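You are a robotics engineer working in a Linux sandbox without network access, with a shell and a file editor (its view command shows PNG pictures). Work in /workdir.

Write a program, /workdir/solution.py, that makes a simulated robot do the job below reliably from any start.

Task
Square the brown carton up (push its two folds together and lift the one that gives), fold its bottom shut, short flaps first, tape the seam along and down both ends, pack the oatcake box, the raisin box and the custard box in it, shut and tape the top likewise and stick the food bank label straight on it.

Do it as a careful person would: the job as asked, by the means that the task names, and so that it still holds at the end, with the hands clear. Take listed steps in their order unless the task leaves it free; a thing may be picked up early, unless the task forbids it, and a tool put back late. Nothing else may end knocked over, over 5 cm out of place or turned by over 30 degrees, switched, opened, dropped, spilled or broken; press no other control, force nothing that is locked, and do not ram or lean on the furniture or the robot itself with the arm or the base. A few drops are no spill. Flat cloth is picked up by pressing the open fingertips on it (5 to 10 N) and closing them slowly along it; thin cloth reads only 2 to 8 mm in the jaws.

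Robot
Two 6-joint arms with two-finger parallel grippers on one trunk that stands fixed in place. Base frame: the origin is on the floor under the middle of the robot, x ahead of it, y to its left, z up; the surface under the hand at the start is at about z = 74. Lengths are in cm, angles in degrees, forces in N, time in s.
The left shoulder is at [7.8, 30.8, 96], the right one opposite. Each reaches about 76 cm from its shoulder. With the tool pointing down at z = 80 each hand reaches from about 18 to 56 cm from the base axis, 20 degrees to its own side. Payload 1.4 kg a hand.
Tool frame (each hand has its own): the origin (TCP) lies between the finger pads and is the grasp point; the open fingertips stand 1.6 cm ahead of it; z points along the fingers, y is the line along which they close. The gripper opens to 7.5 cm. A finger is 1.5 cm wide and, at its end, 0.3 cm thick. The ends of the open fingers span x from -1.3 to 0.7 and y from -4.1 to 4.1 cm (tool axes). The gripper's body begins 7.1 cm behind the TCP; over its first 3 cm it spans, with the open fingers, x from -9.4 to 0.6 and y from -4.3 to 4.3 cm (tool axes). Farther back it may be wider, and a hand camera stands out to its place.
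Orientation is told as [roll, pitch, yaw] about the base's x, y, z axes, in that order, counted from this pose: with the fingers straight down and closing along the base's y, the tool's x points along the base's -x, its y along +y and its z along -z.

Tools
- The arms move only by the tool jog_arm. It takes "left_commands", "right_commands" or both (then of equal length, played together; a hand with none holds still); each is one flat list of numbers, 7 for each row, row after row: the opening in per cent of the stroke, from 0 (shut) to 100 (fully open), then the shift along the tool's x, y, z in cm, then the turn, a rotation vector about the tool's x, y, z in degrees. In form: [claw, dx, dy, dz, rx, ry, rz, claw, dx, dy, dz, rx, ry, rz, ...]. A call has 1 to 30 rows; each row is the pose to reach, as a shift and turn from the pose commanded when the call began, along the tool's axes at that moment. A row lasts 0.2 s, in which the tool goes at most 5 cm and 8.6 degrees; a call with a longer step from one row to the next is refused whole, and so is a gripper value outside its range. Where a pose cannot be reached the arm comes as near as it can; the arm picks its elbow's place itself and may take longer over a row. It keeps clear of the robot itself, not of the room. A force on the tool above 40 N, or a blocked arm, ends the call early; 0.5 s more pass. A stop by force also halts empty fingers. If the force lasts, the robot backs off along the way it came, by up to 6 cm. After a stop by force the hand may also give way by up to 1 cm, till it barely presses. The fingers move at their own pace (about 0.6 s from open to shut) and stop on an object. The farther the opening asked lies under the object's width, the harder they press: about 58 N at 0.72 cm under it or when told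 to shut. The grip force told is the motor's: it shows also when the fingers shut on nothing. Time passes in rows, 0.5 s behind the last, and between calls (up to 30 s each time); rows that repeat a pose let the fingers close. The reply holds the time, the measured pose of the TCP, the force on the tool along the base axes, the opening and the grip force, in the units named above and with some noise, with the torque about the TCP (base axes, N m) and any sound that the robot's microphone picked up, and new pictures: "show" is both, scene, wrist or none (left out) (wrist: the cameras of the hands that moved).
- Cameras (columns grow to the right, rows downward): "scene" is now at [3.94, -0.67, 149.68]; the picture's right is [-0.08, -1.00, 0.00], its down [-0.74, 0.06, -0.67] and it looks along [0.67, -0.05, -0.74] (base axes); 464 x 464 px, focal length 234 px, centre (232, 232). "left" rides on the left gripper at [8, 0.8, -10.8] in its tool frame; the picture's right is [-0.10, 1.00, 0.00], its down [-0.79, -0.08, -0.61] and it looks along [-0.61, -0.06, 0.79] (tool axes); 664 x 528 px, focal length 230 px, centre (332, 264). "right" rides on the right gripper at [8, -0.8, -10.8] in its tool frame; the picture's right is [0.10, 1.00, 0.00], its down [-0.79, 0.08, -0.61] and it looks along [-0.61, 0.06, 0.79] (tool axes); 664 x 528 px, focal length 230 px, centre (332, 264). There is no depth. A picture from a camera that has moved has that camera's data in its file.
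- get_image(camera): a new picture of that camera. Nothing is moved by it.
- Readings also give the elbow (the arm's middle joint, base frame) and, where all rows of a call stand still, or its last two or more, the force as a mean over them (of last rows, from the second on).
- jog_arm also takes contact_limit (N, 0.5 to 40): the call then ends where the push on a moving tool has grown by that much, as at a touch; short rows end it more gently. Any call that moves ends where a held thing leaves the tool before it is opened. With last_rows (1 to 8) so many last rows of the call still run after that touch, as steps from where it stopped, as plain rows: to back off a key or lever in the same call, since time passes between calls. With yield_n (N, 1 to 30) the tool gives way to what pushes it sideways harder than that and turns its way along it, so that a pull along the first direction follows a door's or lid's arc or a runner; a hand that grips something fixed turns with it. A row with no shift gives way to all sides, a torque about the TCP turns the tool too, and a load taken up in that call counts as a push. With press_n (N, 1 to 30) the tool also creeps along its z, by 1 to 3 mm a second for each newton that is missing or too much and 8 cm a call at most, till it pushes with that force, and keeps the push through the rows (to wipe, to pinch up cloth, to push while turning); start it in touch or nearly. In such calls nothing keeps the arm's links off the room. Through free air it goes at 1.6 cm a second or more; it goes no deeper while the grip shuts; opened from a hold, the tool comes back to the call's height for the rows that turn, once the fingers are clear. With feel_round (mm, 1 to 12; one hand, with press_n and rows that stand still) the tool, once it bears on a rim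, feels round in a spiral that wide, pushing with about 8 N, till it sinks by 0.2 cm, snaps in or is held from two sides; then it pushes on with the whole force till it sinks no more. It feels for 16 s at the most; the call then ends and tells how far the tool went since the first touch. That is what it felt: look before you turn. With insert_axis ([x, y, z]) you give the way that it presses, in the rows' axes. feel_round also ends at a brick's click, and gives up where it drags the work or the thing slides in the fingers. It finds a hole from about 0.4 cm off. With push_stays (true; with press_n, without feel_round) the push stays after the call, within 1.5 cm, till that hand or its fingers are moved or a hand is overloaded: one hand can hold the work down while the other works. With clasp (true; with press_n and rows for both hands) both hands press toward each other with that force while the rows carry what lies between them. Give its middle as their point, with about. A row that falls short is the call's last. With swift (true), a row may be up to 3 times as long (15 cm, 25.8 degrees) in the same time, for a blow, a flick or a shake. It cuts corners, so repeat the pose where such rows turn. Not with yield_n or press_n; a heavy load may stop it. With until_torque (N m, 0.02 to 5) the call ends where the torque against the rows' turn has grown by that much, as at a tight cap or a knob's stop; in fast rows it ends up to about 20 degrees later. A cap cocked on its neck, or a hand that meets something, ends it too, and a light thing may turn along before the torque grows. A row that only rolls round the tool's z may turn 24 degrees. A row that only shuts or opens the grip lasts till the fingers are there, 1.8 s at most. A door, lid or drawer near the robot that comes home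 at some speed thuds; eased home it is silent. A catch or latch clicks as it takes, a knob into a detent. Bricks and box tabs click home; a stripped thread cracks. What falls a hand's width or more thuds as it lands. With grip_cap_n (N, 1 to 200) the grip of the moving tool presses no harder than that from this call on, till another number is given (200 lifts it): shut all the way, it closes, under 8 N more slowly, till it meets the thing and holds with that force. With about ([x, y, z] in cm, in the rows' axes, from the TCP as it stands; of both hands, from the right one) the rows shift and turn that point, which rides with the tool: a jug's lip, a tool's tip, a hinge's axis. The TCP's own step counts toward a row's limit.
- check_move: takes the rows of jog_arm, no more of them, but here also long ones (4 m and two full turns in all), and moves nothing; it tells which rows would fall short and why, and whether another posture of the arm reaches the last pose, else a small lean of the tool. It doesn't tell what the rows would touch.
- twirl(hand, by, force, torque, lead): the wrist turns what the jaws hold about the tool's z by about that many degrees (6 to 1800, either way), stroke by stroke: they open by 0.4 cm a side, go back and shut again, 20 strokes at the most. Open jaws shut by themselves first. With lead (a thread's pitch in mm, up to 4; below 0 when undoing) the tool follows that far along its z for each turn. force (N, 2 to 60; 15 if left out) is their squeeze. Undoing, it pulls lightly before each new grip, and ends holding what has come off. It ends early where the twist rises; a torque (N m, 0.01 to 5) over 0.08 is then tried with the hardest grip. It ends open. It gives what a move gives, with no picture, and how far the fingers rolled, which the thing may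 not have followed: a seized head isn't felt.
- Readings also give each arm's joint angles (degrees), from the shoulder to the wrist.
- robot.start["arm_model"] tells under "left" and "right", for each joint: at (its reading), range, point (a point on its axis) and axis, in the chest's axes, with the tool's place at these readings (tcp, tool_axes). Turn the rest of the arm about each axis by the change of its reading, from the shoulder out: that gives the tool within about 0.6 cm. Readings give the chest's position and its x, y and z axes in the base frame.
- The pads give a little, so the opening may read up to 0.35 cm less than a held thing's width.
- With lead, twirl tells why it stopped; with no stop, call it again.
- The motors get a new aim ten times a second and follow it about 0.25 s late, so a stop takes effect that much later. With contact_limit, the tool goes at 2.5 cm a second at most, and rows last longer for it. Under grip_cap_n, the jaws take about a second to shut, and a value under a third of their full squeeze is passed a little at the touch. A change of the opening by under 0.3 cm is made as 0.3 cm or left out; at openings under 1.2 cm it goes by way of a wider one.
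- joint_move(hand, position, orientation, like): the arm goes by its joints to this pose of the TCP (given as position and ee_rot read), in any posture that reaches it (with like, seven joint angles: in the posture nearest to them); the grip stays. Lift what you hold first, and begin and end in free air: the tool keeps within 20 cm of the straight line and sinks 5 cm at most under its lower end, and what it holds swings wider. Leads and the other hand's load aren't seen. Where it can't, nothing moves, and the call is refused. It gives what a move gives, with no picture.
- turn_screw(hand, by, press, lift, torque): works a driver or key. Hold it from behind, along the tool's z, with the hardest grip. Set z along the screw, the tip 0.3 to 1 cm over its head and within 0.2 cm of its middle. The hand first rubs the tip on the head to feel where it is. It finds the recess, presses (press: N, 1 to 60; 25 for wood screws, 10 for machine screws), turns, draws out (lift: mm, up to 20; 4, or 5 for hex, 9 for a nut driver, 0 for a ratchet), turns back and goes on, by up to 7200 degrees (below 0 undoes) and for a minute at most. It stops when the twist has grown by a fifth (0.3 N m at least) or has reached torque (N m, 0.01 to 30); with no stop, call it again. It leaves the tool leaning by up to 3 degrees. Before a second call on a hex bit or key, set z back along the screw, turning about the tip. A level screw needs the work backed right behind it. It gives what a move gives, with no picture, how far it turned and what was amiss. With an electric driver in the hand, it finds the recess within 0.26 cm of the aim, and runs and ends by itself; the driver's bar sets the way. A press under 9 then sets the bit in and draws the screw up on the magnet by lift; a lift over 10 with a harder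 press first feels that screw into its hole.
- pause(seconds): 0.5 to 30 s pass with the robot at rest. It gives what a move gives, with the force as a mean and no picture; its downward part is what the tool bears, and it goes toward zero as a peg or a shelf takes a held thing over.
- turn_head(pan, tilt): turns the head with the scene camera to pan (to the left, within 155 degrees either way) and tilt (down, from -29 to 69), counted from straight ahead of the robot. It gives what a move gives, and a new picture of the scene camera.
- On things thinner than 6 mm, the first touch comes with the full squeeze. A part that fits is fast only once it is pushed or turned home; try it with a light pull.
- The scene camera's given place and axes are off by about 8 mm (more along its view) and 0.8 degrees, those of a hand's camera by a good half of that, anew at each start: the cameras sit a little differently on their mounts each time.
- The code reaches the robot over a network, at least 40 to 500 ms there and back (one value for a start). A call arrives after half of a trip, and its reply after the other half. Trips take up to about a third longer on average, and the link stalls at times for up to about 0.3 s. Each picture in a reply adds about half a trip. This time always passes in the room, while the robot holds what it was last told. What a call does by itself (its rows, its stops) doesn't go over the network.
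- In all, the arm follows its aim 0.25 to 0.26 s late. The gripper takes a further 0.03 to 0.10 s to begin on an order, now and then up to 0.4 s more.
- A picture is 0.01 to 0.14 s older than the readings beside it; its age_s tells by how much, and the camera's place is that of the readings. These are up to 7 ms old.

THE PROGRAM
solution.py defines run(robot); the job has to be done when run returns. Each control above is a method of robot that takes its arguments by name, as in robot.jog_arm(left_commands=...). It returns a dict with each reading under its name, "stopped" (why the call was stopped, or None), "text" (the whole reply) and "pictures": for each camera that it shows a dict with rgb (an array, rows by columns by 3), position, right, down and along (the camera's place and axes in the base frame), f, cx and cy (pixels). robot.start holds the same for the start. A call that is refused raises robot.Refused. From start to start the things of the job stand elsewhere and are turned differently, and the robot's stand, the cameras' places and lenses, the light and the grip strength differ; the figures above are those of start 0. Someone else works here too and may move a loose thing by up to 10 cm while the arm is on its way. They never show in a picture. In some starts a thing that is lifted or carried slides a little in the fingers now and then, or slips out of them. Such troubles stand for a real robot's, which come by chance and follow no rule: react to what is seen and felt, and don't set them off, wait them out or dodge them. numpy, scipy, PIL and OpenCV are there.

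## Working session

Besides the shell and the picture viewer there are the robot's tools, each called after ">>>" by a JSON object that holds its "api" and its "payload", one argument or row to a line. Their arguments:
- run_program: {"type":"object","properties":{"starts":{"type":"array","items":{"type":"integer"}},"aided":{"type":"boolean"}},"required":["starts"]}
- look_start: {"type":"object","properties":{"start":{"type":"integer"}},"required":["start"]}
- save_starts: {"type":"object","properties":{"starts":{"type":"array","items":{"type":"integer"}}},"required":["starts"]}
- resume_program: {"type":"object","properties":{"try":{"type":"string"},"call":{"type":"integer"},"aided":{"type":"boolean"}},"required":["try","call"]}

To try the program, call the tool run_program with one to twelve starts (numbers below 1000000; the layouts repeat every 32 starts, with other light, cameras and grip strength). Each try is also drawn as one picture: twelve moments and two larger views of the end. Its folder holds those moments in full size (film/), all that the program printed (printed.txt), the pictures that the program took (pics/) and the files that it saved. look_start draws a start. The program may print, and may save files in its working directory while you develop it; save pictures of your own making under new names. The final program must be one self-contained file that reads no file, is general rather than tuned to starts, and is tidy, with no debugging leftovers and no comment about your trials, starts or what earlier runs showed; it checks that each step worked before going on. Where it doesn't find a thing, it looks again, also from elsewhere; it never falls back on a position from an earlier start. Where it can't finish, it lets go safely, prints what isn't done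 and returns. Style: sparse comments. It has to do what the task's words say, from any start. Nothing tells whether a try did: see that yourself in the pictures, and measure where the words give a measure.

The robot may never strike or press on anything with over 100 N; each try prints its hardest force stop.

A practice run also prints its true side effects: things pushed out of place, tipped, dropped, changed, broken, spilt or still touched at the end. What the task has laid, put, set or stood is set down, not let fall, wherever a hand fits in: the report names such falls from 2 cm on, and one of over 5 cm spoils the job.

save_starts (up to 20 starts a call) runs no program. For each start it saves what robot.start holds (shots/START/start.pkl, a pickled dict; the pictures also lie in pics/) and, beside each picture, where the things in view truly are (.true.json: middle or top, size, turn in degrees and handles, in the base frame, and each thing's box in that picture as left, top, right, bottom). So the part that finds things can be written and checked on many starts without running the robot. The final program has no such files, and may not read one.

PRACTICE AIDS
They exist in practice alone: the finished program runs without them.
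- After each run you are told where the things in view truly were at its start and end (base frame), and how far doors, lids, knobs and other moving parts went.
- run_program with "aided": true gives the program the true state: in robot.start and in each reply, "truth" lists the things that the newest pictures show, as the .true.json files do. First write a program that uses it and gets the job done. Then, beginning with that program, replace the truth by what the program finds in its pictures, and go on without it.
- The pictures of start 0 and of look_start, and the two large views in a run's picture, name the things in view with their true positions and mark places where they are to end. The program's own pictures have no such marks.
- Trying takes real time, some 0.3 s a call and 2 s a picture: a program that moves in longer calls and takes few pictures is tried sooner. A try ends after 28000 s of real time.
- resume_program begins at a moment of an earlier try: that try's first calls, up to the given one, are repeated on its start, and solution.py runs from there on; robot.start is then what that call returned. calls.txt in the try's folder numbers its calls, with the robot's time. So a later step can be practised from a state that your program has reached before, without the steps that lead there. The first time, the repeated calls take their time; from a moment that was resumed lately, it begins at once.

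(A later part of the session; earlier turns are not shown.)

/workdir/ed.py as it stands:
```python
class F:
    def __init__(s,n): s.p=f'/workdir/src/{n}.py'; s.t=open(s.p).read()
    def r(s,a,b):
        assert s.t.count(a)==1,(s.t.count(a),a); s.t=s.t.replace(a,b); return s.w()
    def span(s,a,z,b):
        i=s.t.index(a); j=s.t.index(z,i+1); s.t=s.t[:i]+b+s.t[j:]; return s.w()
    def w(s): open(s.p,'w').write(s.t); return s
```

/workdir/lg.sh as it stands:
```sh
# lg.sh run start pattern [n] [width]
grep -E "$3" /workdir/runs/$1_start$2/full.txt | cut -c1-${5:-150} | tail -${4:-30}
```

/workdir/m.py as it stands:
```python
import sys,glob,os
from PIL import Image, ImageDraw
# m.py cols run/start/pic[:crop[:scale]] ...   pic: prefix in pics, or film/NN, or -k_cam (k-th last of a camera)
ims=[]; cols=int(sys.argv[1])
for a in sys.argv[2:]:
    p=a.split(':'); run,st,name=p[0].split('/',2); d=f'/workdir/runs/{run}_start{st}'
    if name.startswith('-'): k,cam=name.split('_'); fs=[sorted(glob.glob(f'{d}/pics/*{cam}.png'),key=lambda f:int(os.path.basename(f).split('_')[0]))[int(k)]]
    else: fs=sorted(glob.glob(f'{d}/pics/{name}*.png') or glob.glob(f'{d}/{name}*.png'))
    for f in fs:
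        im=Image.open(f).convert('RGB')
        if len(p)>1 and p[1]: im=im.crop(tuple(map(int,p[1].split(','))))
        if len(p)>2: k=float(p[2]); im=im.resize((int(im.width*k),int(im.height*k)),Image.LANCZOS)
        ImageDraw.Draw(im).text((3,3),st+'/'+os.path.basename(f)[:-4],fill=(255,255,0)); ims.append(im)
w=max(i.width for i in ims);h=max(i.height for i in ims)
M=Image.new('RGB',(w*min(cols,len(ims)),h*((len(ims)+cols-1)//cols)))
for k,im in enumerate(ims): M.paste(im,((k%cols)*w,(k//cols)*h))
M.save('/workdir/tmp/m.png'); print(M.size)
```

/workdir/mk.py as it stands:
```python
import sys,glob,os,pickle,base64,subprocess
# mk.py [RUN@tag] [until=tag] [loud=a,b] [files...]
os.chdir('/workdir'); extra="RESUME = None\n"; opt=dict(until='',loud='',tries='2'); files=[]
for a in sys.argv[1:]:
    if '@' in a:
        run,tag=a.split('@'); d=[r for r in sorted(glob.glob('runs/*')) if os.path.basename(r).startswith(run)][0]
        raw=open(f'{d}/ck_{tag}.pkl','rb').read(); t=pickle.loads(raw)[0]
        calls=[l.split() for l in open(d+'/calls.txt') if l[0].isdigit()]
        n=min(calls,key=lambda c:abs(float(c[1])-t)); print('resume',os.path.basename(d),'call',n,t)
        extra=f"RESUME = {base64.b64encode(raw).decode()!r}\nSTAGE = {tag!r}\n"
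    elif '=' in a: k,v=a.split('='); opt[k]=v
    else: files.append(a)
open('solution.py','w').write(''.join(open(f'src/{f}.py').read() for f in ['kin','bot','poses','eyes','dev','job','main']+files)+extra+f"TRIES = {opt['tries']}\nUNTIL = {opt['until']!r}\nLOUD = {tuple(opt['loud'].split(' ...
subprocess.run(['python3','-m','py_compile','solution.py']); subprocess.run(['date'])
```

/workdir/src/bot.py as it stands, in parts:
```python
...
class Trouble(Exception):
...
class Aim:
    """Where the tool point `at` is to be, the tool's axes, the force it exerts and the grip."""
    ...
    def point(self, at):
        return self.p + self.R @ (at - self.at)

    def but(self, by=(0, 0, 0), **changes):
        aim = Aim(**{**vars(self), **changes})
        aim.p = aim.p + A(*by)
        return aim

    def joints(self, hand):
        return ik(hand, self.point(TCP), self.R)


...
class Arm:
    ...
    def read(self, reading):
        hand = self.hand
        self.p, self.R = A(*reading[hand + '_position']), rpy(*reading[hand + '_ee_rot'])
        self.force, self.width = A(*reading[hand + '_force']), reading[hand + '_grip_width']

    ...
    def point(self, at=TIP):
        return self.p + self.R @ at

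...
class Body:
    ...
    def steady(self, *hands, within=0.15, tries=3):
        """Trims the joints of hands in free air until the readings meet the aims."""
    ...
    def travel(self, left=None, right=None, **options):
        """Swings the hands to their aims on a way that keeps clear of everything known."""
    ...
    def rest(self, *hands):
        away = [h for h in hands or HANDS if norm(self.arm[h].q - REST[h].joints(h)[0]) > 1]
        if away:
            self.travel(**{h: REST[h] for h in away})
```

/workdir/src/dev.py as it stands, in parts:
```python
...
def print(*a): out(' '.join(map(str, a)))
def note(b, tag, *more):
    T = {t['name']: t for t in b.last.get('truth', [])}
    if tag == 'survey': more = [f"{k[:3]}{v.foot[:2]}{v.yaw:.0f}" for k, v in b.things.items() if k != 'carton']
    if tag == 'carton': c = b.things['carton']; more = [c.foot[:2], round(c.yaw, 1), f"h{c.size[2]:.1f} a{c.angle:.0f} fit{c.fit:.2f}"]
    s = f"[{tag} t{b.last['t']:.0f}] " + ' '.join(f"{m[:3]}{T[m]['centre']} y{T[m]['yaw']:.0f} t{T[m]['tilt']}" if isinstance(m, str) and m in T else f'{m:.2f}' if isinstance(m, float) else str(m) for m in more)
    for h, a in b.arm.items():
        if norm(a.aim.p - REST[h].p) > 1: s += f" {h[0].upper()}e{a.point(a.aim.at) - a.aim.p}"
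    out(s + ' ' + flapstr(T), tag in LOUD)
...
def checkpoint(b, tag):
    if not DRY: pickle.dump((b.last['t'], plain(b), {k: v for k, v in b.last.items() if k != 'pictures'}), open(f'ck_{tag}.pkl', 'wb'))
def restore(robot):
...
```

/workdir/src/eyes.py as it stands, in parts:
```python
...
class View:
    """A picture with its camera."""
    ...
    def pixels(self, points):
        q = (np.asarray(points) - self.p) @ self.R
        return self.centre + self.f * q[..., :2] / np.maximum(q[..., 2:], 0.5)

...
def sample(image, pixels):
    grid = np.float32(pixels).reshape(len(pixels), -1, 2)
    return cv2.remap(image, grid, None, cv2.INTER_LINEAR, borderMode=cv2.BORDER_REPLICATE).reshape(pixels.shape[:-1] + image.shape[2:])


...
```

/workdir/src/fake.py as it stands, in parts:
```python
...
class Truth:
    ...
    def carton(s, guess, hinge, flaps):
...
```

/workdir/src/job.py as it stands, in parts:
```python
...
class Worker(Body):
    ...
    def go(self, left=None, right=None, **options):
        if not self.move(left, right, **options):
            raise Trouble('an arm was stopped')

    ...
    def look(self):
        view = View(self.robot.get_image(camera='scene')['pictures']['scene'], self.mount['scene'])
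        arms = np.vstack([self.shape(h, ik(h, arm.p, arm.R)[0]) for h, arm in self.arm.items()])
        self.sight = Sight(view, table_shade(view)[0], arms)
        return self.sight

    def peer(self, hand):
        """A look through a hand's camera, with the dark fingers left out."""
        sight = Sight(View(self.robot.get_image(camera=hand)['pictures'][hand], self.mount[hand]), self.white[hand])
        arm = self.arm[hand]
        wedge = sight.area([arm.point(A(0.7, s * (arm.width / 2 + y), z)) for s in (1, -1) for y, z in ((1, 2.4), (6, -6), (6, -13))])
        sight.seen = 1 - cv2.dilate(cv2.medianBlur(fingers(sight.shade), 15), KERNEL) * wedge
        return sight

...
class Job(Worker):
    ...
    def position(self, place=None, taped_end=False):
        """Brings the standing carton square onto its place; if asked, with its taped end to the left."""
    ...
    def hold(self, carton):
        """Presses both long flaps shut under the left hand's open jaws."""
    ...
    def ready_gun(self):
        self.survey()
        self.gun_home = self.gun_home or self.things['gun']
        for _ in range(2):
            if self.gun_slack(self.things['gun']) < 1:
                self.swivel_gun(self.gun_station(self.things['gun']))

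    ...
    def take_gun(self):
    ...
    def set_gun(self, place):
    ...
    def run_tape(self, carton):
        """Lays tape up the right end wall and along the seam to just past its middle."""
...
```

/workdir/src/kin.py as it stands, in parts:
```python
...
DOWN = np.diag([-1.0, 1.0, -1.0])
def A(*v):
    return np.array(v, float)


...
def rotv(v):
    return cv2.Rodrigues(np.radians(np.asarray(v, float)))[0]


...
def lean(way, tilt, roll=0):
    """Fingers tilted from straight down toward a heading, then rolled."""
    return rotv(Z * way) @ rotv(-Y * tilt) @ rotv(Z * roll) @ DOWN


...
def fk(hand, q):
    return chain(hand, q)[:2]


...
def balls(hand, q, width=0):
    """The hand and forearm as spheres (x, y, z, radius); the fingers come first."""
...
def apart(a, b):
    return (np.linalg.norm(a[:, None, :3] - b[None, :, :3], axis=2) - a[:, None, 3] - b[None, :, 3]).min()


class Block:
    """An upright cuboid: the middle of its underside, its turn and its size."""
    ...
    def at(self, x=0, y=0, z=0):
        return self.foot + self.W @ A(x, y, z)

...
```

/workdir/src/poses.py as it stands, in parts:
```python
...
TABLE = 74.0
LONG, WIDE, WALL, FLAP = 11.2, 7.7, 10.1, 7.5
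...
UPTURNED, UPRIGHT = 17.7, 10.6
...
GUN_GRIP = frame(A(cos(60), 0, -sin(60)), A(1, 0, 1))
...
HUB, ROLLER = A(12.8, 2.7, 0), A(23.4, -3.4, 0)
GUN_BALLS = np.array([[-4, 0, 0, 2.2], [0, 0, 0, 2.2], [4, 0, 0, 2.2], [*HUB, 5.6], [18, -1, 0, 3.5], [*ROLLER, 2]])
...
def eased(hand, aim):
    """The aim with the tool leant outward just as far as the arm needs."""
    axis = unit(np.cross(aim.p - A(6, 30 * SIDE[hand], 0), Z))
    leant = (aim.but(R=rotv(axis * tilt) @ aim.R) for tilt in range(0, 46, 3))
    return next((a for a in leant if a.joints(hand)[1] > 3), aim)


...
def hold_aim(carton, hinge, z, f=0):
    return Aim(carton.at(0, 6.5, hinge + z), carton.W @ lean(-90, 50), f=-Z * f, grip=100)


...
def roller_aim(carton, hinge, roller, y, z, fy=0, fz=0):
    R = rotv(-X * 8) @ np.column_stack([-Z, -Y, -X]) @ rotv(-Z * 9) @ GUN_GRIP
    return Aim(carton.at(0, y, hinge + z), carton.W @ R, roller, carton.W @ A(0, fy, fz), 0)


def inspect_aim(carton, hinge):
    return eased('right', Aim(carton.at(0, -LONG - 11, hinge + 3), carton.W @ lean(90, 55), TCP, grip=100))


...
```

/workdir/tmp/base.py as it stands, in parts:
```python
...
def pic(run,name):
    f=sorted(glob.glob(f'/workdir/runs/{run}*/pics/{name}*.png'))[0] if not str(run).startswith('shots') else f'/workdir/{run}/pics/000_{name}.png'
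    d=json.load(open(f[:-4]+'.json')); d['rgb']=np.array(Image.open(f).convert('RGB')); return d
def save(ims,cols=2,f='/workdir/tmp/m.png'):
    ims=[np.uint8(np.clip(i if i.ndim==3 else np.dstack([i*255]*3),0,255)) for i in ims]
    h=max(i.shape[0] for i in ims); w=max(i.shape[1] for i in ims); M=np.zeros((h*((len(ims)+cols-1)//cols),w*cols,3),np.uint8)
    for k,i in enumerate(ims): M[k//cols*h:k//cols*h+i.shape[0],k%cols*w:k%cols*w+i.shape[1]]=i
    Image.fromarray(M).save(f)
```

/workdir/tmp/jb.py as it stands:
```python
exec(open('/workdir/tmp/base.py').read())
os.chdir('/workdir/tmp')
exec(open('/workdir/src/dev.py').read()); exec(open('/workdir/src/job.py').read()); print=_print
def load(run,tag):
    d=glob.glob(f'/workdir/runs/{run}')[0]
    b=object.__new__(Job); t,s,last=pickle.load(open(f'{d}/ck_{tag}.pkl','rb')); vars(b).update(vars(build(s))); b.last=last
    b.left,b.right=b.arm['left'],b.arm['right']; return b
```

View /workdir/tmp/m.png

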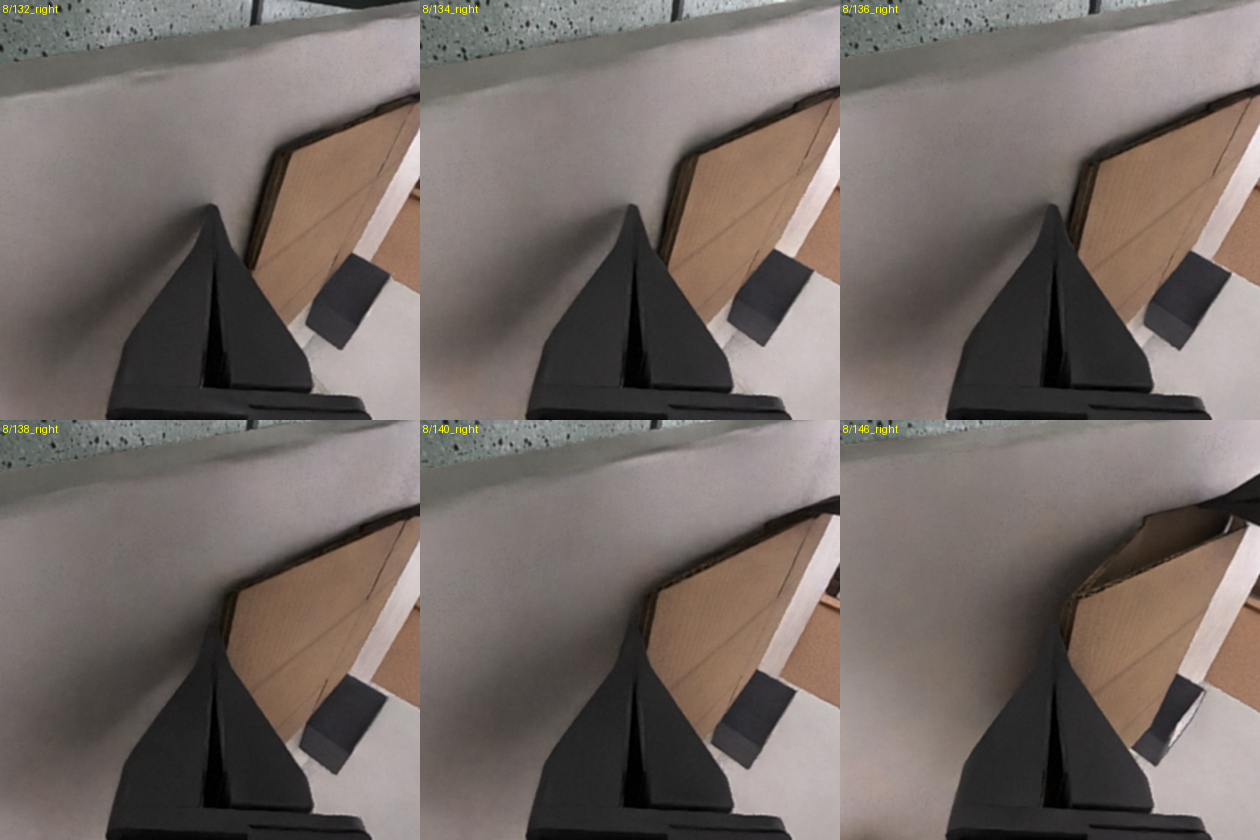

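```bash
cd /workdir && for s in 13 21; do echo "--- $s"; grep -vE "^\[(unmoved|survey)" runs/089_start$s/full.txt | cut -c1-150 | awk '/== long1/{f=1} f' | head -42; done; ./lg.sh 089 0 "roller|wall|up |top|taped" 20
```

```text
--- 13
== long1 315.9
[carton t334] [40.2 -0.1] -3.40 h22.2 a-3 fit0.99 
[held t348] Le[0.7 -0.1 0.1] bbf=86 lbf=92
[gun t360] 2.18 Le[0.7 -0.1 0.1] Re[0.2 -0.1 0.7] bbf=86 lbf=92
[roller t371] [1.6 -0.  0. ] Le[0.7 -0.2 0.1] Re[0. -0.  0.1] bbf=87 lbf=92
[wall t377] [-0.2 -12.8 -6.1] Le[0.7 -0.2 0.1] Re[-0.3 -1.9 -0.6] bbf=87 lbf=92
  ! t380 heard: rip
[up t381] -0.40 [0. -12.4 -0.6] Le[0.7 -0.2 0.1] Re[0.1 0.4 -0.2] bbf=87 lbf=92
[up t382] 0.20 [0.1 -12.3  0.1] Le[0.7 -0.2 0.1] Re[0.1 0.5 -0.1] bbf=87 lbf=92
[up t383] 0.80 [0.3 -9.  2.1] Le[0.6 -0.2 0.1] Re[0.5 3.7 1.3] bbf=88 lbf=92
  ! t389 heard: rip, rip, rip
[top t389] [-0.6 1.7 1.9] Le[0.5 -0.2 0.1] Re[-0.6 0.3 -0.2] bbf=89 lbf=92 rbf=91
  ! t392 heard: snap
[carton t425] [40.3 0. ] -2.20 h18.0 a-2 fit0.99 
[taped t425] 0.90 1.30 
tape_end: the tape does not cover the seam and the end
[carton t425] [40.3 0. ] -2.20 h18.0 a-2 fit1.00 
[held t436] Le[0.2 -0.1 0.2] bbf=89 lbf=92 rbf=91
[gun t451] 2.18 Le[0.2 -0.1 0.2] Re[-0.1 -0.  0.6] bbf=89 lbf=92 rbf=91
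[roller t464] [3.1 -0.2 0. ] Le[0.2 -0.1 0.2] Re[0. 0. 0.] bbf=89 lbf=92 rbf=91
[wall t472] [0.1 -12.8 -5.9] Le[0.2 -0.1 0.2] Re[0. -1.9 -0.4] bbf=89 rbf=91
[up t476] -0.40 [0.1 -12.3 -0.5] Le[0.1 -0.2 0.2] Re[0.1 0.5 -0.1] bbf=89 rbf=91
  ! t477 heard: rip
[up t477] 0.20 [0.3 -12.2  0.5] Le[0.1 -0.2 0.2] Re[0.3 0.6 0.3] bbf=89 rbf=91
[up t478] 0.80 [-0.1 -7.9 2.2] Le[0.1 -0.2 0.2] Re[0.1 5. 1.4] bbf=89 rbf=91
  ! t484 heard: rip, rip, rip
[top t484] [-0.5 1.7 1.8] Le[0.1 -0.2 0.2] Re[-0.5 0.4 -0.4] rbf=91
  ! t488 heard: snap
[carton t520] [40.3 0.3] -1.90 h18.0 a-2 fit0.99 
[taped t520] 0.86 1.30 
tape_end: the tape does not cover the seam and the end
[carton t520] [40.3 0.3] -1.90 h18.0 a-2 fit0.99 
[held t532] Le[0.1 -0.2 0.1] lbf=92 rbf=91
[gun t546] 2.18 Le[0.1 -0.3 0.1] Re[0.2 0.1 0.3] lbf=92 rbf=91
[roller t558] [3.5 -0.3 0. ] Le[0.1 -0.3 0.2] Re[-0.1 0. -0.1] lbf=92 rbf=91
[wall t565] [0. -13.1 -5.9] Le[0.1 -0.3 0.2] Re[-0. -2.2 -0.4] rbf=91
[up t569] -0.40 [0.1 -12.6 -0.5] Le[0.1 -0.3 0.2] Re[0.1 0.5 -0.1] rbf=91
  ! t570 heard: rip
[up t570] 0.20 [0.2 -12.6  0.2] Le[0.1 -0.3 0.2] Re[0.2 0.5 0. ] rbf=91
[up t572] 0.80 [-0.2 -7.6 2.2] Le[0.1 -0.3 0.2] Re[-0.1 5.5 1.4] rbf=91
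  ! t577 heard: rip, rip, rip
[top t577] [-0.6 1.5 1.8] Le[0.1 -0.3 0.2] Re[-0.6 0.4 -0.5] rbf=91
--- 21
== long1 287.1
[carton t305] [44.6 -0.2] -7.50 h22.2 a-8 fit0.99 
[held t316] Le[0.  0.2 -0.1] fbf=87 lbf=93 lw=87 rbf=95
[gun t328] 2.18 Le[0.  0.2 -0.1] Re[0. -0.2 -0.2] fbf=87 lbf=93 lw=87 rbf=95
[roller t340] [-2.2 -1.7 0. ] Le[-0.  0.1 -0.1] Re[0.1 0.1 0.1] fbf=87 lbf=93 lw=87 rbf=95
[wall t348] [-0. -12.8 -5.8] Le[-0.  0.1 -0.1] Re[-0.2 -1.8 -0.3] fbf=87 lw=87 rbf=95
[up t351] -0.40 [0.3 -12.1 -0.1] Le[-0.1 0. -0. ] Re[0.4 0.6 0.3] fbf=87 lw=87 rbf=95
[up t352] 0.20 [0.4 -12.  0.6] Le[-0.1 0. -0. ] Re[0.5 0.7 0.4] fbf=87 lw=87 rbf=95
  ! t353 heard: rip
[up t353] 0.80 [0.7 -11.2  1.6] Le[-0.1 0.1 -0.1] Re[0.9 1.5 0.8] fbf=86 lw=89 rbf=95
[top t359] [-2.9 -10.6 -0.4] Le[-0.1 -0.2 0.1] Re[-4.5 -11.6 -2. ] fbf=86 lw=89 rbf=95
  ! t362 heard: rip, snap
  ! t379 heard: rip
[carton t391] [44.8 1.1] -7.10 h22.2 a-7 fit1.00 
[taped t391] 0.00 -0.50 
tape_end: the tape does not cover the seam and the end
[carton t391] [44.8 1.1] -7.10 h22.2 a-7 fit1.00 
[carton t413] [39.9 2.3] -0.40 h22.2 a-0 fit0.99 lbf=93 lw=87
[clasp t425] -0.26 Le[0.1 0.1 0. ] Re[0. -0.  0.1] bbf=53 fbf=53 lbf=93 lw=87 rbf=95
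[swung t428] Le[-0.2 0.2 -0.2] Re[-0.4 0.2 0.1] bbf=53 fbf=53 lbf=93 lw=87 rbf=95
[carton t435] [40.3 -0.7] -0.40 h22.2 a-0 fit0.99 
[held t446] Le[0.1 -0. -0.1] fbf=85 ftf=-2 lbf=93 lw=87 rbf=95
[gun t459] 2.18 Le[0.1 -0. -0.2] Re[0. -0.2 -0.2] fbf=85 ftf=-2 lbf=93 lw=87 rbf=95
[roller t472] [-2.2 -1.7 0. ] Le[0.1 -0. -0.2] Re[-0. -0.1 0.1] fbf=85 ftf=-2 lbf=93 lw=87 rbf=95
[wall t479] [0. -12.5 -5.8] Le[0.1 -0. -0.2] Re[0. -1.6 -0.3] fbf=85 ftf=-2 lw=87 rbf=95
[up t483] -0.40 [0.2 -12.  -0.3] Le[0.1 -0.1 -0.1] Re[0.2 0.5 0.1] fbf=85 ftf=-2 lw=87 rbf=95
[up t484] 0.20 [0.2 -12.  0.3] Le[0.1 -0.1 -0.1] Re[0.2 0.5 0.1] fbf=85 ftf=-2 lw=87 rbf=95
  ! t485 heard: rip
[up t485] 0.80 [0.7 -11.3  1.5] Le[0.1 -0.1 -0.2] Re[0.7 1.2 0.7] fbf=85 ftf=-2 lw=88 rbf=95
  ! t491 heard: snap
[top t491] [0.8 2.4 1.8] Le[0.1 -0.1 -0.2] Re[0.8 0.7 0.3] fbf=85 ftf=-2 ltf=2 lw=88 rbf=95
[carton t526] [40.1 -0.4] -0.80 h18.0 a-1 fit1.00 
[taped t526] 0.00 1.30 
tape_end: the tape does not cover the seam and the end
[carton t526] [40.1 -0.4] -1.50 h18.0 a-2 fit0.99 
tape_end: the carton has moved
TROUBLE tape1 the carton has moved 535.5
END tape1 535.5
[roller t288] [0.9 -0.6 0. ] Le[0.3 0. 0.1] Re[0.  0.1 -0.1] bbf=87 lw=87 rbf=91
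[wall t293] [-0.1 -12.5 -5.9] Le[0.3 0. 0.1] Re[-0.1 -1.6 -0.4] bbf=87 lw=87 rbf=91
[up t296] -0.40 [0. -12.2 -0.6] Le[0.3 0. 0.1] Re[0.  0.3 -0.2] bbf=87 lw=87 rbf=91
[up t297] 0.20 [0. -12.2  0. ] Le[0.2 -0.  0.1] Re[0.  0.3 -0.2] bbf=87 lw=87 rbf=91
[up t298] 0.80 [0.1 -12.2  0.5] Le[0.2 -0.  0.1] Re[0.1 0.3 -0.3] bbf=87 lw=87 rbf=91
[up t299] 1.40 [0.6 -10.7  2.1] Le[0.2 -0.  0. ] Re[0.6 1.8 0.7] bbf=88 lw=91 rbf=91
[top t304] [0.2 2.1 2.4] Le[0.2 -0.  0. ] Re[0.2 0.4 0.3] bbf=88 lw=91 rbf=91
[taped t336] 0.95 3.50 
  ! t457 stopped in row 30 (right hand): the arm was blocked; the commanded pose is now the measured one
tape_end: an arm was stopped on its way
TROUBLE tape2 an arm was stopped on its way 464.4
```

```bash
cd /workdir && cat > pt.py <<'E'
import sys,glob,os
# pt.py run start t0 t1 : pictures taken between these times
run,st,t0,t1=sys.argv[1:5]; d=f'/workdir/runs/{run}_start{st}'
calls=[l.split() for l in open(d+'/calls.txt') if l[0].isdigit()]
shots=[c for c in calls if c[3] in('get_image','turn_head')]
pics=sorted((f for f in map(os.path.basename,glob.glob(d+'/pics/*.png')) if not f.startswith('000')),key=lambda f:int(f.split('_')[0]))
print(' '.join(f'{p[:-4]}@{c[1]}#{c[0]}' for c,p in zip(shots[::-1][:len(pics)][::-1],pics) if float(t0)<=float(c[1])<=float(t1)))
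E
python3 pt.py 089 13 355 430; python3 pt.py 089 21 325 530; python3 pt.py 089 0 280 337
```

```text
216_scene@371.4#184 237_right@419.9#203 239_scene@425.4#205 240_scene@426.4#206 241_scene@427.3#207
218_scene@340.5#190 239_right@385.9#209 241_scene@391.1#211 242_scene@391.9#212 243_scene@392.6#213 245_scene@398.9#215 253_scene@413.3#223 255_scene@418.6#225 264_scene@434.9#234 266_scene@440.6#236 273_right@451.2#243 287_scene@472.2#256 309_right@520.6#277 311_scene@525.8#279 312_scene@526.6#280 313_scene@527.2#281
195_scene@288.0#169 217_right@331.4#189 219_scene@336.1#191 220_scene@336.6#192
```

```bash
cd /workdir && python3 m.py 3 089/13/216:180,60,340,220:2.6 089/13/237:132,30,532,430 089/13/239:180,60,340,220:2.6 089/21/218:180,60,340,220:2.6 089/21/309:132,30,532,430 089/21/311:180,60,340,220:2.6 089/0/195:180,60,340,220:2.6 089/0/217:132,30,532,430 089/0/219:180,60,340,220:2.6
```

```text
(1248, 1248)
```

View /workdir/tmp/m.png

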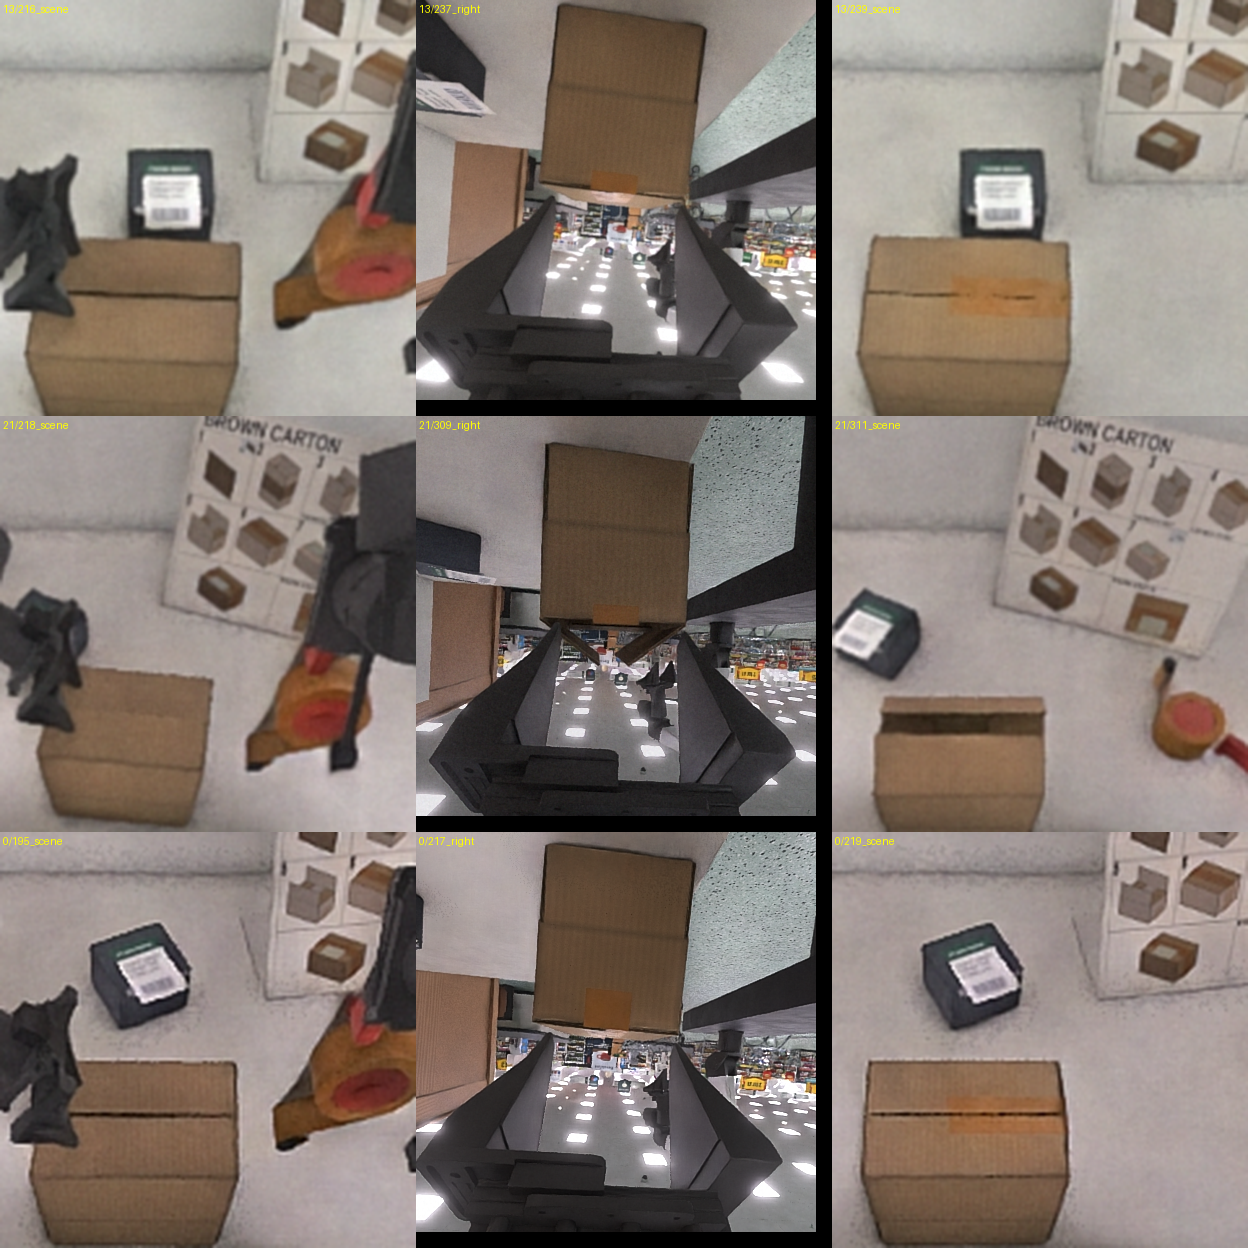

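```bash
cd /workdir && cat > src/x1.py <<'E'

def run(robot):
    self = b = restore(robot)
    self.ready_gun(); g = self.things['gun']; checkpoint(b, 'long1')
    for p in ((26, -3, 9), (28, -3, 7.5)):
        b.travel(right=eased('right', Aim(g.at(*p), g.W @ rotv(Y * -30) @ DOWN, grip=100))); b.peer('right')
    print([t for t in robot.get_image(camera='right')['truth'] if 'gun' in t['name']])
    robot.turn_head(pan=150, tilt=-20)
E
python3 mk.py 089_start21@long1 loud=x,pin,lay x1; python3 pt.py 089 0 240 260
```

```text
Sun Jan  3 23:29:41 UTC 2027
resume 089_start21 call ['159', '287.1', 's', 'jog_arm'] 287.1
164_scene@240.1#140 165_scene@240.7#141 167_right@243.8#143 175_scene@257.1#150 176_scene@257.4#151
```

>>> {"api": "resume_program", "payload": {
  "try": "089_start21",
  "call": 159,
  "aided": true
}}

```text
start 21: the program ran to its end; ended at 315 s after 17 calls; force stops 0; side effects: none; picture: runs/092_start21/film.png
truly, at the start (base frame, cm): brown carton middle [45.4, -4.2, 74.2], turned -64.0 degrees; oatcake box middle [40.3, 24.4, 76.0], turned 80.0 degrees; brown carton inside top [41.4, -6.2, 81.8], turned -64.0 degrees; raisin box middle [49.9, 17.3, 75.8], turned -104.0 degrees; custard box middle [58.7, 22.5, 76.1], turned -95.0 degrees; food bank label middle [71.2, 16.1, 81.5], turned -119.0 degrees; brown carton left bottom flap middle [36.2, -4.8, 74.8], turned to 0.0 degrees (shut 90.0, open 0.0); brown carton front bottom flap middle [37.4, -8.1, 74.2], turned to 0.0 degrees (shut 90.0, open 0.0); brown carton left wall middle [43.9, -1.1, 74.8], turned to 2.0 degrees (shut 90.0, open 0.0); brown carton back bottom flap middle [43.9, -21.6, 75.1], turned to 0.0 degrees (shut 90.0, open 0.0); brown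 carton back wall middle [51.9, -17.8, 75.1], turned to 178.0 degrees (shut 90.0, open 0.0); brown carton left top flap middle [51.5, 2.6, 74.8], turned to 0.0 degrees (shut 90.0, open 0.0); brown carton front top flap middle [53.4, -0.4, 74.2], turned to 0.0 degrees (shut 90.0, open 0.0); brown carton back top flap middle [59.9, -13.9, 75.1], turned to 0.0 degrees (shut 90.0, open 0.0); red tape gun middle [52.1, -43.5, 76.9], turned 14.0 degrees
truly, at the end (base frame, cm): brown carton middle [37.1, 0.9, 86.6], turned -97.0 degrees; oatcake box middle [37.3, 51.9, 76.0], turned 93.0 degrees; raisin box middle [37.4, 37.8, 75.8], turned -87.0 degrees; custard box middle [45.9, 53.2, 76.1], turned -87.0 degrees; food bank label middle [71.2, 16.1, 81.5], turned -119.0 degrees; red tape gun middle [51.9, -44.6, 76.9], turned 37.0 degrees; carton leaflet middle [87.7, -30.6, 87.3], turned -109.0 degrees; brown carton back wall middle [52.3, -1.5, 86.6], turned to 92.6 degrees (shut 90.0, open 0.0); brown carton back top flap middle [52.2, -1.5, 77.8], turned to 1.6 degrees (shut 90.0, open 0.0); brown carton back bottom flap middle [49.2, -1.2, 94.0], turned to 53.1 degrees (shut 90.0, open 0.0)
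truly, parts that move: brown carton left bottom flap turns from 90 (shut) to 0 (open) degrees: 0 at the start, 0 to 157.5 on the way, 93 at the end; brown carton front bottom flap turns from 90 (shut) to 0 (open) degrees: 0 at the start, -1.6 to 90.4 on the way, 53.2 at the end; brown carton left wall turns from 90 (shut) to 0 (open) degrees: 2 at the start, 2 to 133.6 on the way, 87.4 at the end; brown carton back bottom flap turns from 90 (shut) to 0 (open) degrees: 0 at the start, -7.8 to 90.5 on the way, 53.1 at the end; brown carton back wall turns from 90 (shut) to 0 (open) degrees: 178 at the start, 46.4 to 178 on the way, 92.6 at the end; brown carton left top flap turns from 90 (shut) to 0 (open) degrees: 0 at the start, 0 to 0 on the way, 0 at the end; brown carton front top flap turns from 90 (shut) to 0 (open) degrees: 0 at the start, -1.2 to 4.3 on the way, 0.1 at the end; brown carton back top flap turns from 90 (shut) to 0 (open) degrees: 0 at the start, 0 to 3 on the way, 1.6 at the end
[{'name': 'red tape gun', 'centre': [51.9, -44.6, 76.9], 'size': [30.7, 12.5, 5.8], 'yaw': 37.0, 'tilt': 0, 'foot_top_z': [74.0, 79.8], 'handles': [[45.5, -51.5, 76.9]]}]
```

```bash
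cd /workdir && cat > tmp/a.py <<'E'
exec(open('/workdir/tmp/jb.py').read())
b=load('092_start21','long1'); g=b.things['gun']
fs=sorted(glob.glob('/workdir/runs/092_start21/pics/*right.png'))[-2:]
ims=[]
for f in fs[:1]:
    p=pic('092_start21',os.path.basename(f)[:-4]); v=View(p,b.mount['right'])
    xs,ys=np.arange(14,30,.025),np.arange(5,-11,-.025)
    P=np.array([[g.at(x,y,4.6) for x in xs[[0,-1]]] for y in ys[[0,-1]]]); u=np.linspace(0,1,len(xs))[None,:,None]; w=np.linspace(0,1,len(ys))[:,None,None]
    im=sample(v.rgb,v.pixels(P[0,0]+(P[0,1]-P[0,0])*u+(P[1,0]-P[0,0])*w))*1.5
    im[::80]=255; im[:,::80]=255
    ims+=[im,cv2.resize(v.rgb[40:360,172:492],None,fx=2,fy=2)*1.5]
save(ims)
E
python3 tmp/a.py
```

```text
(no output)
```

View /workdir/tmp/m.png

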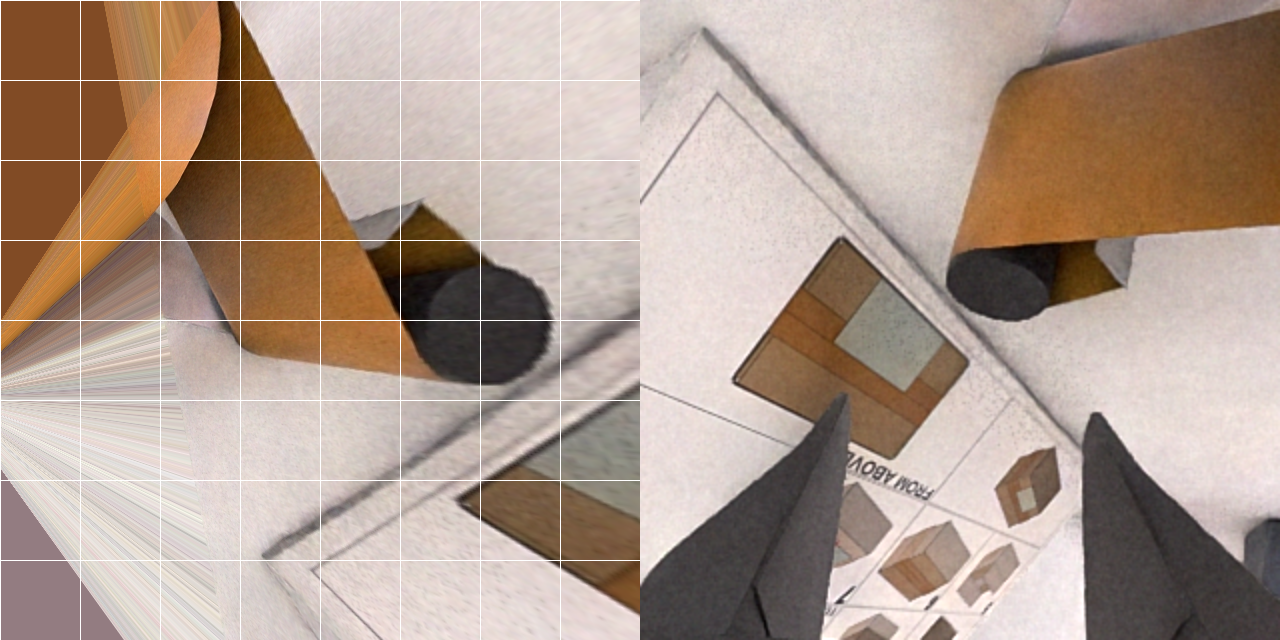

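```bash
cd /workdir && python3 - <<'E'
from ed import F
F('poses').r("""def roller_aim(carton, hinge, roller, y, z, fy=0, fz=0):
    R = rotv(-X * 8) @ np.column_stack([-Z, -Y, -X]) @ rotv(-Z * 9) @ GUN_GRIP
""","""def roller_aim(carton, hinge, roller, y, z, fy=0, fz=0, tilt=0):
    R = rotv(-X * tilt) @ np.column_stack([-Z, -Y, -X]) @ GUN_GRIP
""")
E
cat > src/x1.py <<'E'

def run(robot):
    self = b = restore(robot)
    self.rest(); carton = self.position(); self.hold(carton); b.place = self.take_gun()
    roller = GUN_GRIP.T @ (ROLLER - 2 * X)
    def aim(x, *more, **k): return roller_aim(carton, self.hinge, roller, *more, **k).but(carton.W @ X * x)
    def where(): return carton.W.T @ (self.right.point(roller) - carton.at(z=self.hinge))
    def say(*a): print(*a, where(), self.right.force, [l for l in self.last['text'].split('\n') if 'heard' in l])
    self.travel(right=aim(0, -LONG - 6, -3), step=3, turn=6); self.steady('right'); b.put_down = None; checkpoint(b, 'gun')
    seen = self.look().roller(self.right.point(roller)); print(seen - self.right.point(roller))
    roller = self.right.R.T @ (seen - self.right.p)
    for x, f in ((-4.5, 2.5), (0, 6.5), (4.5, 4.5)):
        self.go(right=aim(x, -LONG - 3.5, -8), step=1); self.steady('right')
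        self.go(right=aim(x, -LONG + 0.3, -8), step=0.7, hold=1); wall = where()[1]; say('touch', x, f)
        for z in (-8, -6, -4, -2): self.go(right=aim(x, wall, z, f), step=0.7); say(z)
        self.go(right=[aim(x, wall, -2), aim(x, wall - 5, -2)], step=1); say('off')
    self.set_gun(b.place)
    self.travel(right=inspect_aim(carton, self.hinge)); self.peer('right')
    robot.turn_head(pan=150, tilt=-20)
E
python3 mk.py 092_start21@long1 loud=x,pin,lay x1
```

```text
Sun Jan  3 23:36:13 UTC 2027
resume 092_start21 call ['169', '304.9', 's', 'jog_arm'] 304.9
```

>>> {"api": "resume_program", "payload": {
  "try": "092_start21",
  "call": 169,
  "aided": true
}}

```text
start 21: the program ran to its end; ended at 451 s after 80 calls; force stops 0; side effects: wj carton back bottom is still touched; wj carton front bottom is still touched; picture: runs/093_start21/film.png
truly, at the start (base frame, cm): brown carton middle [45.4, -4.2, 74.2], turned -64.0 degrees; oatcake box middle [40.3, 24.4, 76.0], turned 80.0 degrees; brown carton inside top [41.4, -6.2, 81.8], turned -64.0 degrees; raisin box middle [49.9, 17.3, 75.8], turned -104.0 degrees; custard box middle [58.7, 22.5, 76.1], turned -95.0 degrees; food bank label middle [71.2, 16.1, 81.5], turned -119.0 degrees; brown carton left bottom flap middle [36.2, -4.8, 74.8], turned to 0.0 degrees (shut 90.0, open 0.0); brown carton front bottom flap middle [37.4, -8.1, 74.2], turned to 0.0 degrees (shut 90.0, open 0.0); brown carton left wall middle [43.9, -1.1, 74.8], turned to 2.0 degrees (shut 90.0, open 0.0); brown carton back bottom flap middle [43.9, -21.6, 75.1], turned to 0.0 degrees (shut 90.0, open 0.0); brown carton back wall middle [51.9, -17.8, 75.1], turned to 178.0 degrees (shut 90.0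, open 0.0); brown carton left top flap middle [51.5, 2.6, 74.8], turned to 0.0 degrees (shut 90.0, open 0.0); brown carton front top flap middle [53.4, -0.4, 74.2], turned to 0.0 degrees (shut 90.0, open 0.0); brown carton back top flap middle [59.9, -13.9, 75.1], turned to 0.0 degrees (shut 90.0, open 0.0); red tape gun middle [52.1, -43.5, 76.9], turned 14.0 degrees
truly, at the end (base frame, cm): brown carton middle [36.6, 3.0, 86.6], turned -87.0 degrees; brown carton inside top [44.3, 3.4, 91.1], turned -87.0 degrees; food bank label middle [71.2, 16.1, 81.5], turned -119.0 degrees; brown carton left bottom flap middle [43.8, 10.4, 91.1], turned to 92.9 degrees (shut 90.0, open 0.0); brown carton front bottom flap middle [40.4, 3.2, 92.1], turned to 84.3 degrees (shut 90.0, open 0.0); brown carton back bottom flap middle [48.2, 3.0, 91.7], turned to 90.4 degrees (shut 90.0, open 0.0); brown carton left wall middle [43.7, 14.3, 86.6], turned to 87.5 degrees (shut 90.0, open 0.0); brown carton back wall middle [52.0, 3.2, 86.6], turned to 92.5 degrees (shut 90.0, open 0.0); brown carton right bottom flap middle [44.9, -4.3, 91.0], turned to 95.1 degrees (shut 90.0, open 0.0); brown carton right wall middle [44.9, -8.1, 86.6], turned to 87.5 degrees (shut 90.0, open 0.0); brown carton front top flap middle [36.7, 3.0, 77.8], turned to 0.3 degrees (shut 90.0, open 0.0); brown carton back top flap middle [51.9, 3.2, 77.8], turned to 1.0 degrees (shut 90.0, open 0.0); brown carton right top flap middle [44.9, -8.1, 78.2], turned to 0.0 degrees (shut 90.0, open 0.0); red tape gun middle [51.7, -44.9, 76.9], turned 37.0 degrees; label feeder middle [73.5, 14.9, 77.7], turned -119.0 degrees
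truly, parts that move: brown carton left bottom flap turns from 90 (shut) to 0 (open) degrees: 0 at the start, 0 to 93 on the way, 92.9 at the end; brown carton front bottom flap turns from 90 (shut) to 0 (open) degrees: 0 at the start, 0 to 85.7 on the way, 84.3 at the end; brown carton left wall turns from 90 (shut) to 0 (open) degrees: 2 at the start, 2 to 88.2 on the way, 87.5 at the end; brown carton back bottom flap turns from 90 (shut) to 0 (open) degrees: 0 at the start, 0 to 90.4 on the way, 90.4 at the end; brown carton back wall turns from 90 (shut) to 0 (open) degrees: 178 at the start, 91.8 to 178 on the way, 92.5 at the end; brown carton left top flap turns from 90 (shut) to 0 (open) degrees: 0 at the start, 0 to 0 on the way, 0 at the end; brown carton front top flap turns from 90 (shut) to 0 (open) degrees: 0 at the start, -3.7 to 1.6 on the way, 0.3 at the end; brown carton back top flap turns from 90 (shut) to 0 (open) degrees: 0 at the start, 0 to 1 on the way, 1 at the end
[-2.1 -1.7 0. ]
touch -4.5 2.5 [-4.5 -12.2 -8.3] [-1.8 -4.9 -6.6] []
-8 [-4.2 -12.  -8. ] [2.2 0.9 -2.6] []
-6 [-4.2 -12.  -6.2] [-1.6 -3.4 -6.5] []
-4 [-4.3 -12.  -4.1] [-2.3 -4.8 -7.8] []
-2 [-4.3 -12.1 -2. ] [-3.3 -4.2 -7.7] []
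off [-4.1 -16.7 -1.8] [2.3 2.1 -1.3] []
touch 0 6.5 [0.1 -12.4 -8.2] [-2.3 -3.7 -5.8] []
-8 [1.1 -8.8 -7.2] [6.3 -0.1 -0.6] []
-6 [1. -8.9 -5.7] [-1.3 -4.8 -7.5] []
-4 [0.7 -8.9 -3.4] [-5.1 -8.2 -9.5] ['heard: rip']
-2 [0.7 -8.9 -1.2] [-6.  -6.7 -10. ] []
off [0.6 -17.  -1.7] [4.5 3.4 -0.6] []
touch 4.5 4.5 [4.6 -10.8 -8. ] [-3.3 -2.1 -6.3] []
-8 [4.6 -8.7 -7.7] [-2.3 -5.6 -5.6] []
-6 [4.7 -8.8 -5.7] [-3.2 -6.8 -8.1] []
-4 [4.9 -8.8 -3.7] [-2.7 -4.9 -6.7] []
-2 [4.9 -8.8 -1.6] [-5.1 -6.6 -7.9] []
off [4.9 -15.5 -1.9] [6.5 3.1 -0.1] []
```

```bash
cd /workdir && python3 m.py 2 093/21/-1_right:132,30,532,430 093/21/-2_scene:180,60,340,220:2.5
```

```text
(800, 400)
```

View /workdir/tmp/m.png

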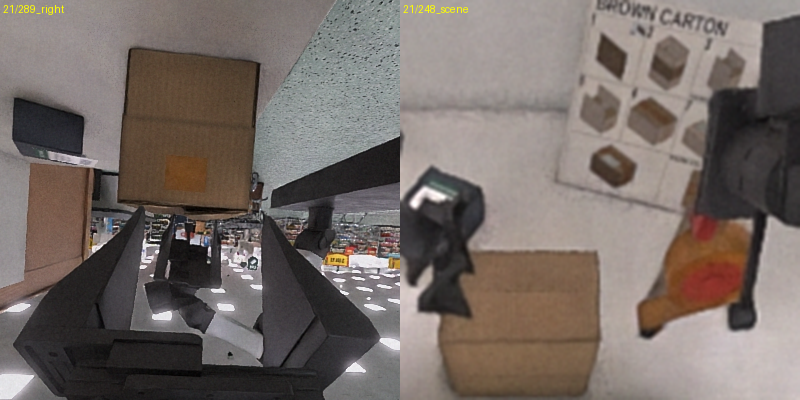

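```bash
cd /workdir && cat > tmp/a.py <<'E'
exec(open('/workdir/tmp/jb.py').read())
held=np.column_stack([(GUN_BALLS[:, :3] - 2 * X) @ GUN_GRIP, GUN_BALLS[:, 3]]); roller = GUN_GRIP.T @ (ROLLER - 2 * X)
for hinge in (UPTURNED,UPRIGHT):
  for cx in (36,44):
    c=Block((cx,-1,TABLE),0,(15,22,hinge))
    for y,t in ((6.5,50),(8.5,35),(9,32)):
        q,m=Aim(c.at(0,y,hinge),c.W@lean(-90,t)).joints('left'); L=balls('left',q,7.5); o=[]
        for tilt in (-10,-5,0,8):
            q2,m2=roller_aim(c,hinge,roller,2.5,1.6,tilt=tilt).joints('right'); p,R=fk('right',q2)
            S=np.vstack([balls('right',q2,2),np.column_stack([p+held[:,:3]@R.T,held[:,3]])]); o.append((tilt,round(float(apart(L,S)),1),round(m2)))
        print(hinge,cx,y,t,round(m),o)
E
python3 tmp/a.py
```

```text
17.7 36 6.5 50 44 [(-10, 3.3, 33), (-5, 3.3, 26), (0, 3.3, 19), (8, 3.3, 9)]
17.7 36 8.5 35 43 [(-10, 4.6, 33), (-5, 4.1, 26), (0, 3.6, 19), (8, 2.2, 9)]
17.7 36 9 32 40 [(-10, 4.4, 33), (-5, 3.9, 26), (0, 3.4, 19), (8, 2.1, 9)]
17.7 44 6.5 50 35 [(-10, 3.3, 25), (-5, 3.3, 19), (0, 3.3, 13), (8, 3.3, 3)]
17.7 44 8.5 35 27 [(-10, 4.6, 25), (-5, 4.1, 19), (0, 3.6, 13), (8, 2.2, 3)]
17.7 44 9 32 25 [(-10, 4.4, 25), (-5, 3.9, 19), (0, 3.4, 13), (8, 2.1, 3)]
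10.6 36 6.5 50 44 [(-10, 3.3, 50), (-5, 3.3, 43), (0, 3.3, 36), (8, 3.3, 24)]
10.6 36 8.5 35 57 [(-10, 4.6, 50), (-5, 4.1, 43), (0, 3.6, 36), (8, 2.2, 24)]
10.6 36 9 32 55 [(-10, 4.4, 50), (-5, 3.9, 43), (0, 3.4, 36), (8, 2.1, 24)]
10.6 44 6.5 50 42 [(-10, 3.3, 41), (-5, 3.3, 35), (0, 3.3, 28), (8, 3.3, 18)]
10.6 44 8.5 35 35 [(-10, 4.6, 41), (-5, 4.1, 35), (0, 3.6, 28), (8, 2.2, 18)]
10.6 44 9 32 34 [(-10, 4.4, 41), (-5, 3.9, 35), (0, 3.4, 28), (8, 2.1, 18)]
```

```bash
cd /workdir && python3 - <<'E'
from ed import F
F('poses').r("""fz=0, tilt=0):
    R = rotv(-X * tilt) @ np""","""fz=0):
    R = np""").span("def hold_aim","def swivel_aim",'''def hold_aim(carton, hinge, z, f=0, brace=0):
    return Aim(carton.at(0, 8.3, hinge + z), carton.W @ lean(-90, 34), f=carton.W @ A(0, -brace, -f), grip=100)


''')
F('bot').r("        self.robot, self.last = robot, robot.start\n","        self.robot, self.last, self.rips = robot, robot.start, 0\n").r("""        self.last = reply
""","""        self.last = reply
        self.rips += len(re.findall(r'\\brip\\b', reply['text']))
""")
F('dev').r("vars(b).setdefault('holder', None)","vars(b).setdefault('holder', None); vars(b).setdefault('rips', 0)")
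F('job').span("    def run_tape","    def tape_end",'''    def run_tape(self, carton):
        """Lays tape up the right end wall and along the seam to just past its middle."""
        def aim(*more):
            return roller_aim(carton, self.hinge, roller, *more)

        def roll(y, z, fy=0, fz=0, **options):
            self.go(hold_aim(carton, self.hinge, 0.4, 15, 0.6 * fy), aim(y, z, fy, fz), step=0.7, **options)
            at = carton.W.T @ (self.right.point(roller) - carton.at(z=self.hinge))
            note(self, 'roll', round(y, 1), round(z, 1), fy, fz, at, self.rips)
            return at[1:]

        roller = GUN_GRIP.T @ (ROLLER - 2 * X)
        self.travel(right=aim(-LONG - 6, -3), step=3, turn=6)
        self.steady('right')
        seen = self.look().roller(self.right.point(roller))
        note(self, 'roller', seen is not None and seen - self.right.point(roller))
        if seen is None:
            raise Trouble('the tape gun sits askew in the hand')
        roller = self.right.R.T @ (seen - self.right.p)
        roll(-LONG - 3.5, -6.5)
        self.steady('right')
        self.right.way_out = [aim(-LONG - 5, 0), aim(-LONG - 6, 5)]
        wall = roll(-LONG + 0.3, -6.5, hold=1)[0]
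        roll(wall, -6.5, FW)
        roll(wall, -0.6, FW)
        for z in np.arange(0, 4.5, 0.6):
            y, top = roll(wall, z, 2.5)
            if y > wall + 1.8:
                break
        else:
            raise Trouble('the roller did not get over the edge')
        self.right.way_out = []
        roll(wall + 2.8, top, 0, -2)
        roll(wall + 2.4, top, 0, -FT)
        roll(wall + 8, top, 0.5, -FT)
        roll(wall + 14.4, top, 0.5, -FT)
        self.go(right=[aim(wall + 14.4, top), aim(wall + 13, top + 4), aim(wall + 4, top + 6)], step=1.2)

''').r("(0.4, 13))]","(0.4, 15))]")
E
echo "FW, FT = 6.5, 7.5" > src/x2.py; python3 mk.py 092_start21@long1 loud=roll,roller,taped,held until=tape2 tries=1 x2
```

```text
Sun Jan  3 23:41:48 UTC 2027
resume 092_start21 call ['169', '304.9', 's', 'jog_arm'] 304.9
```

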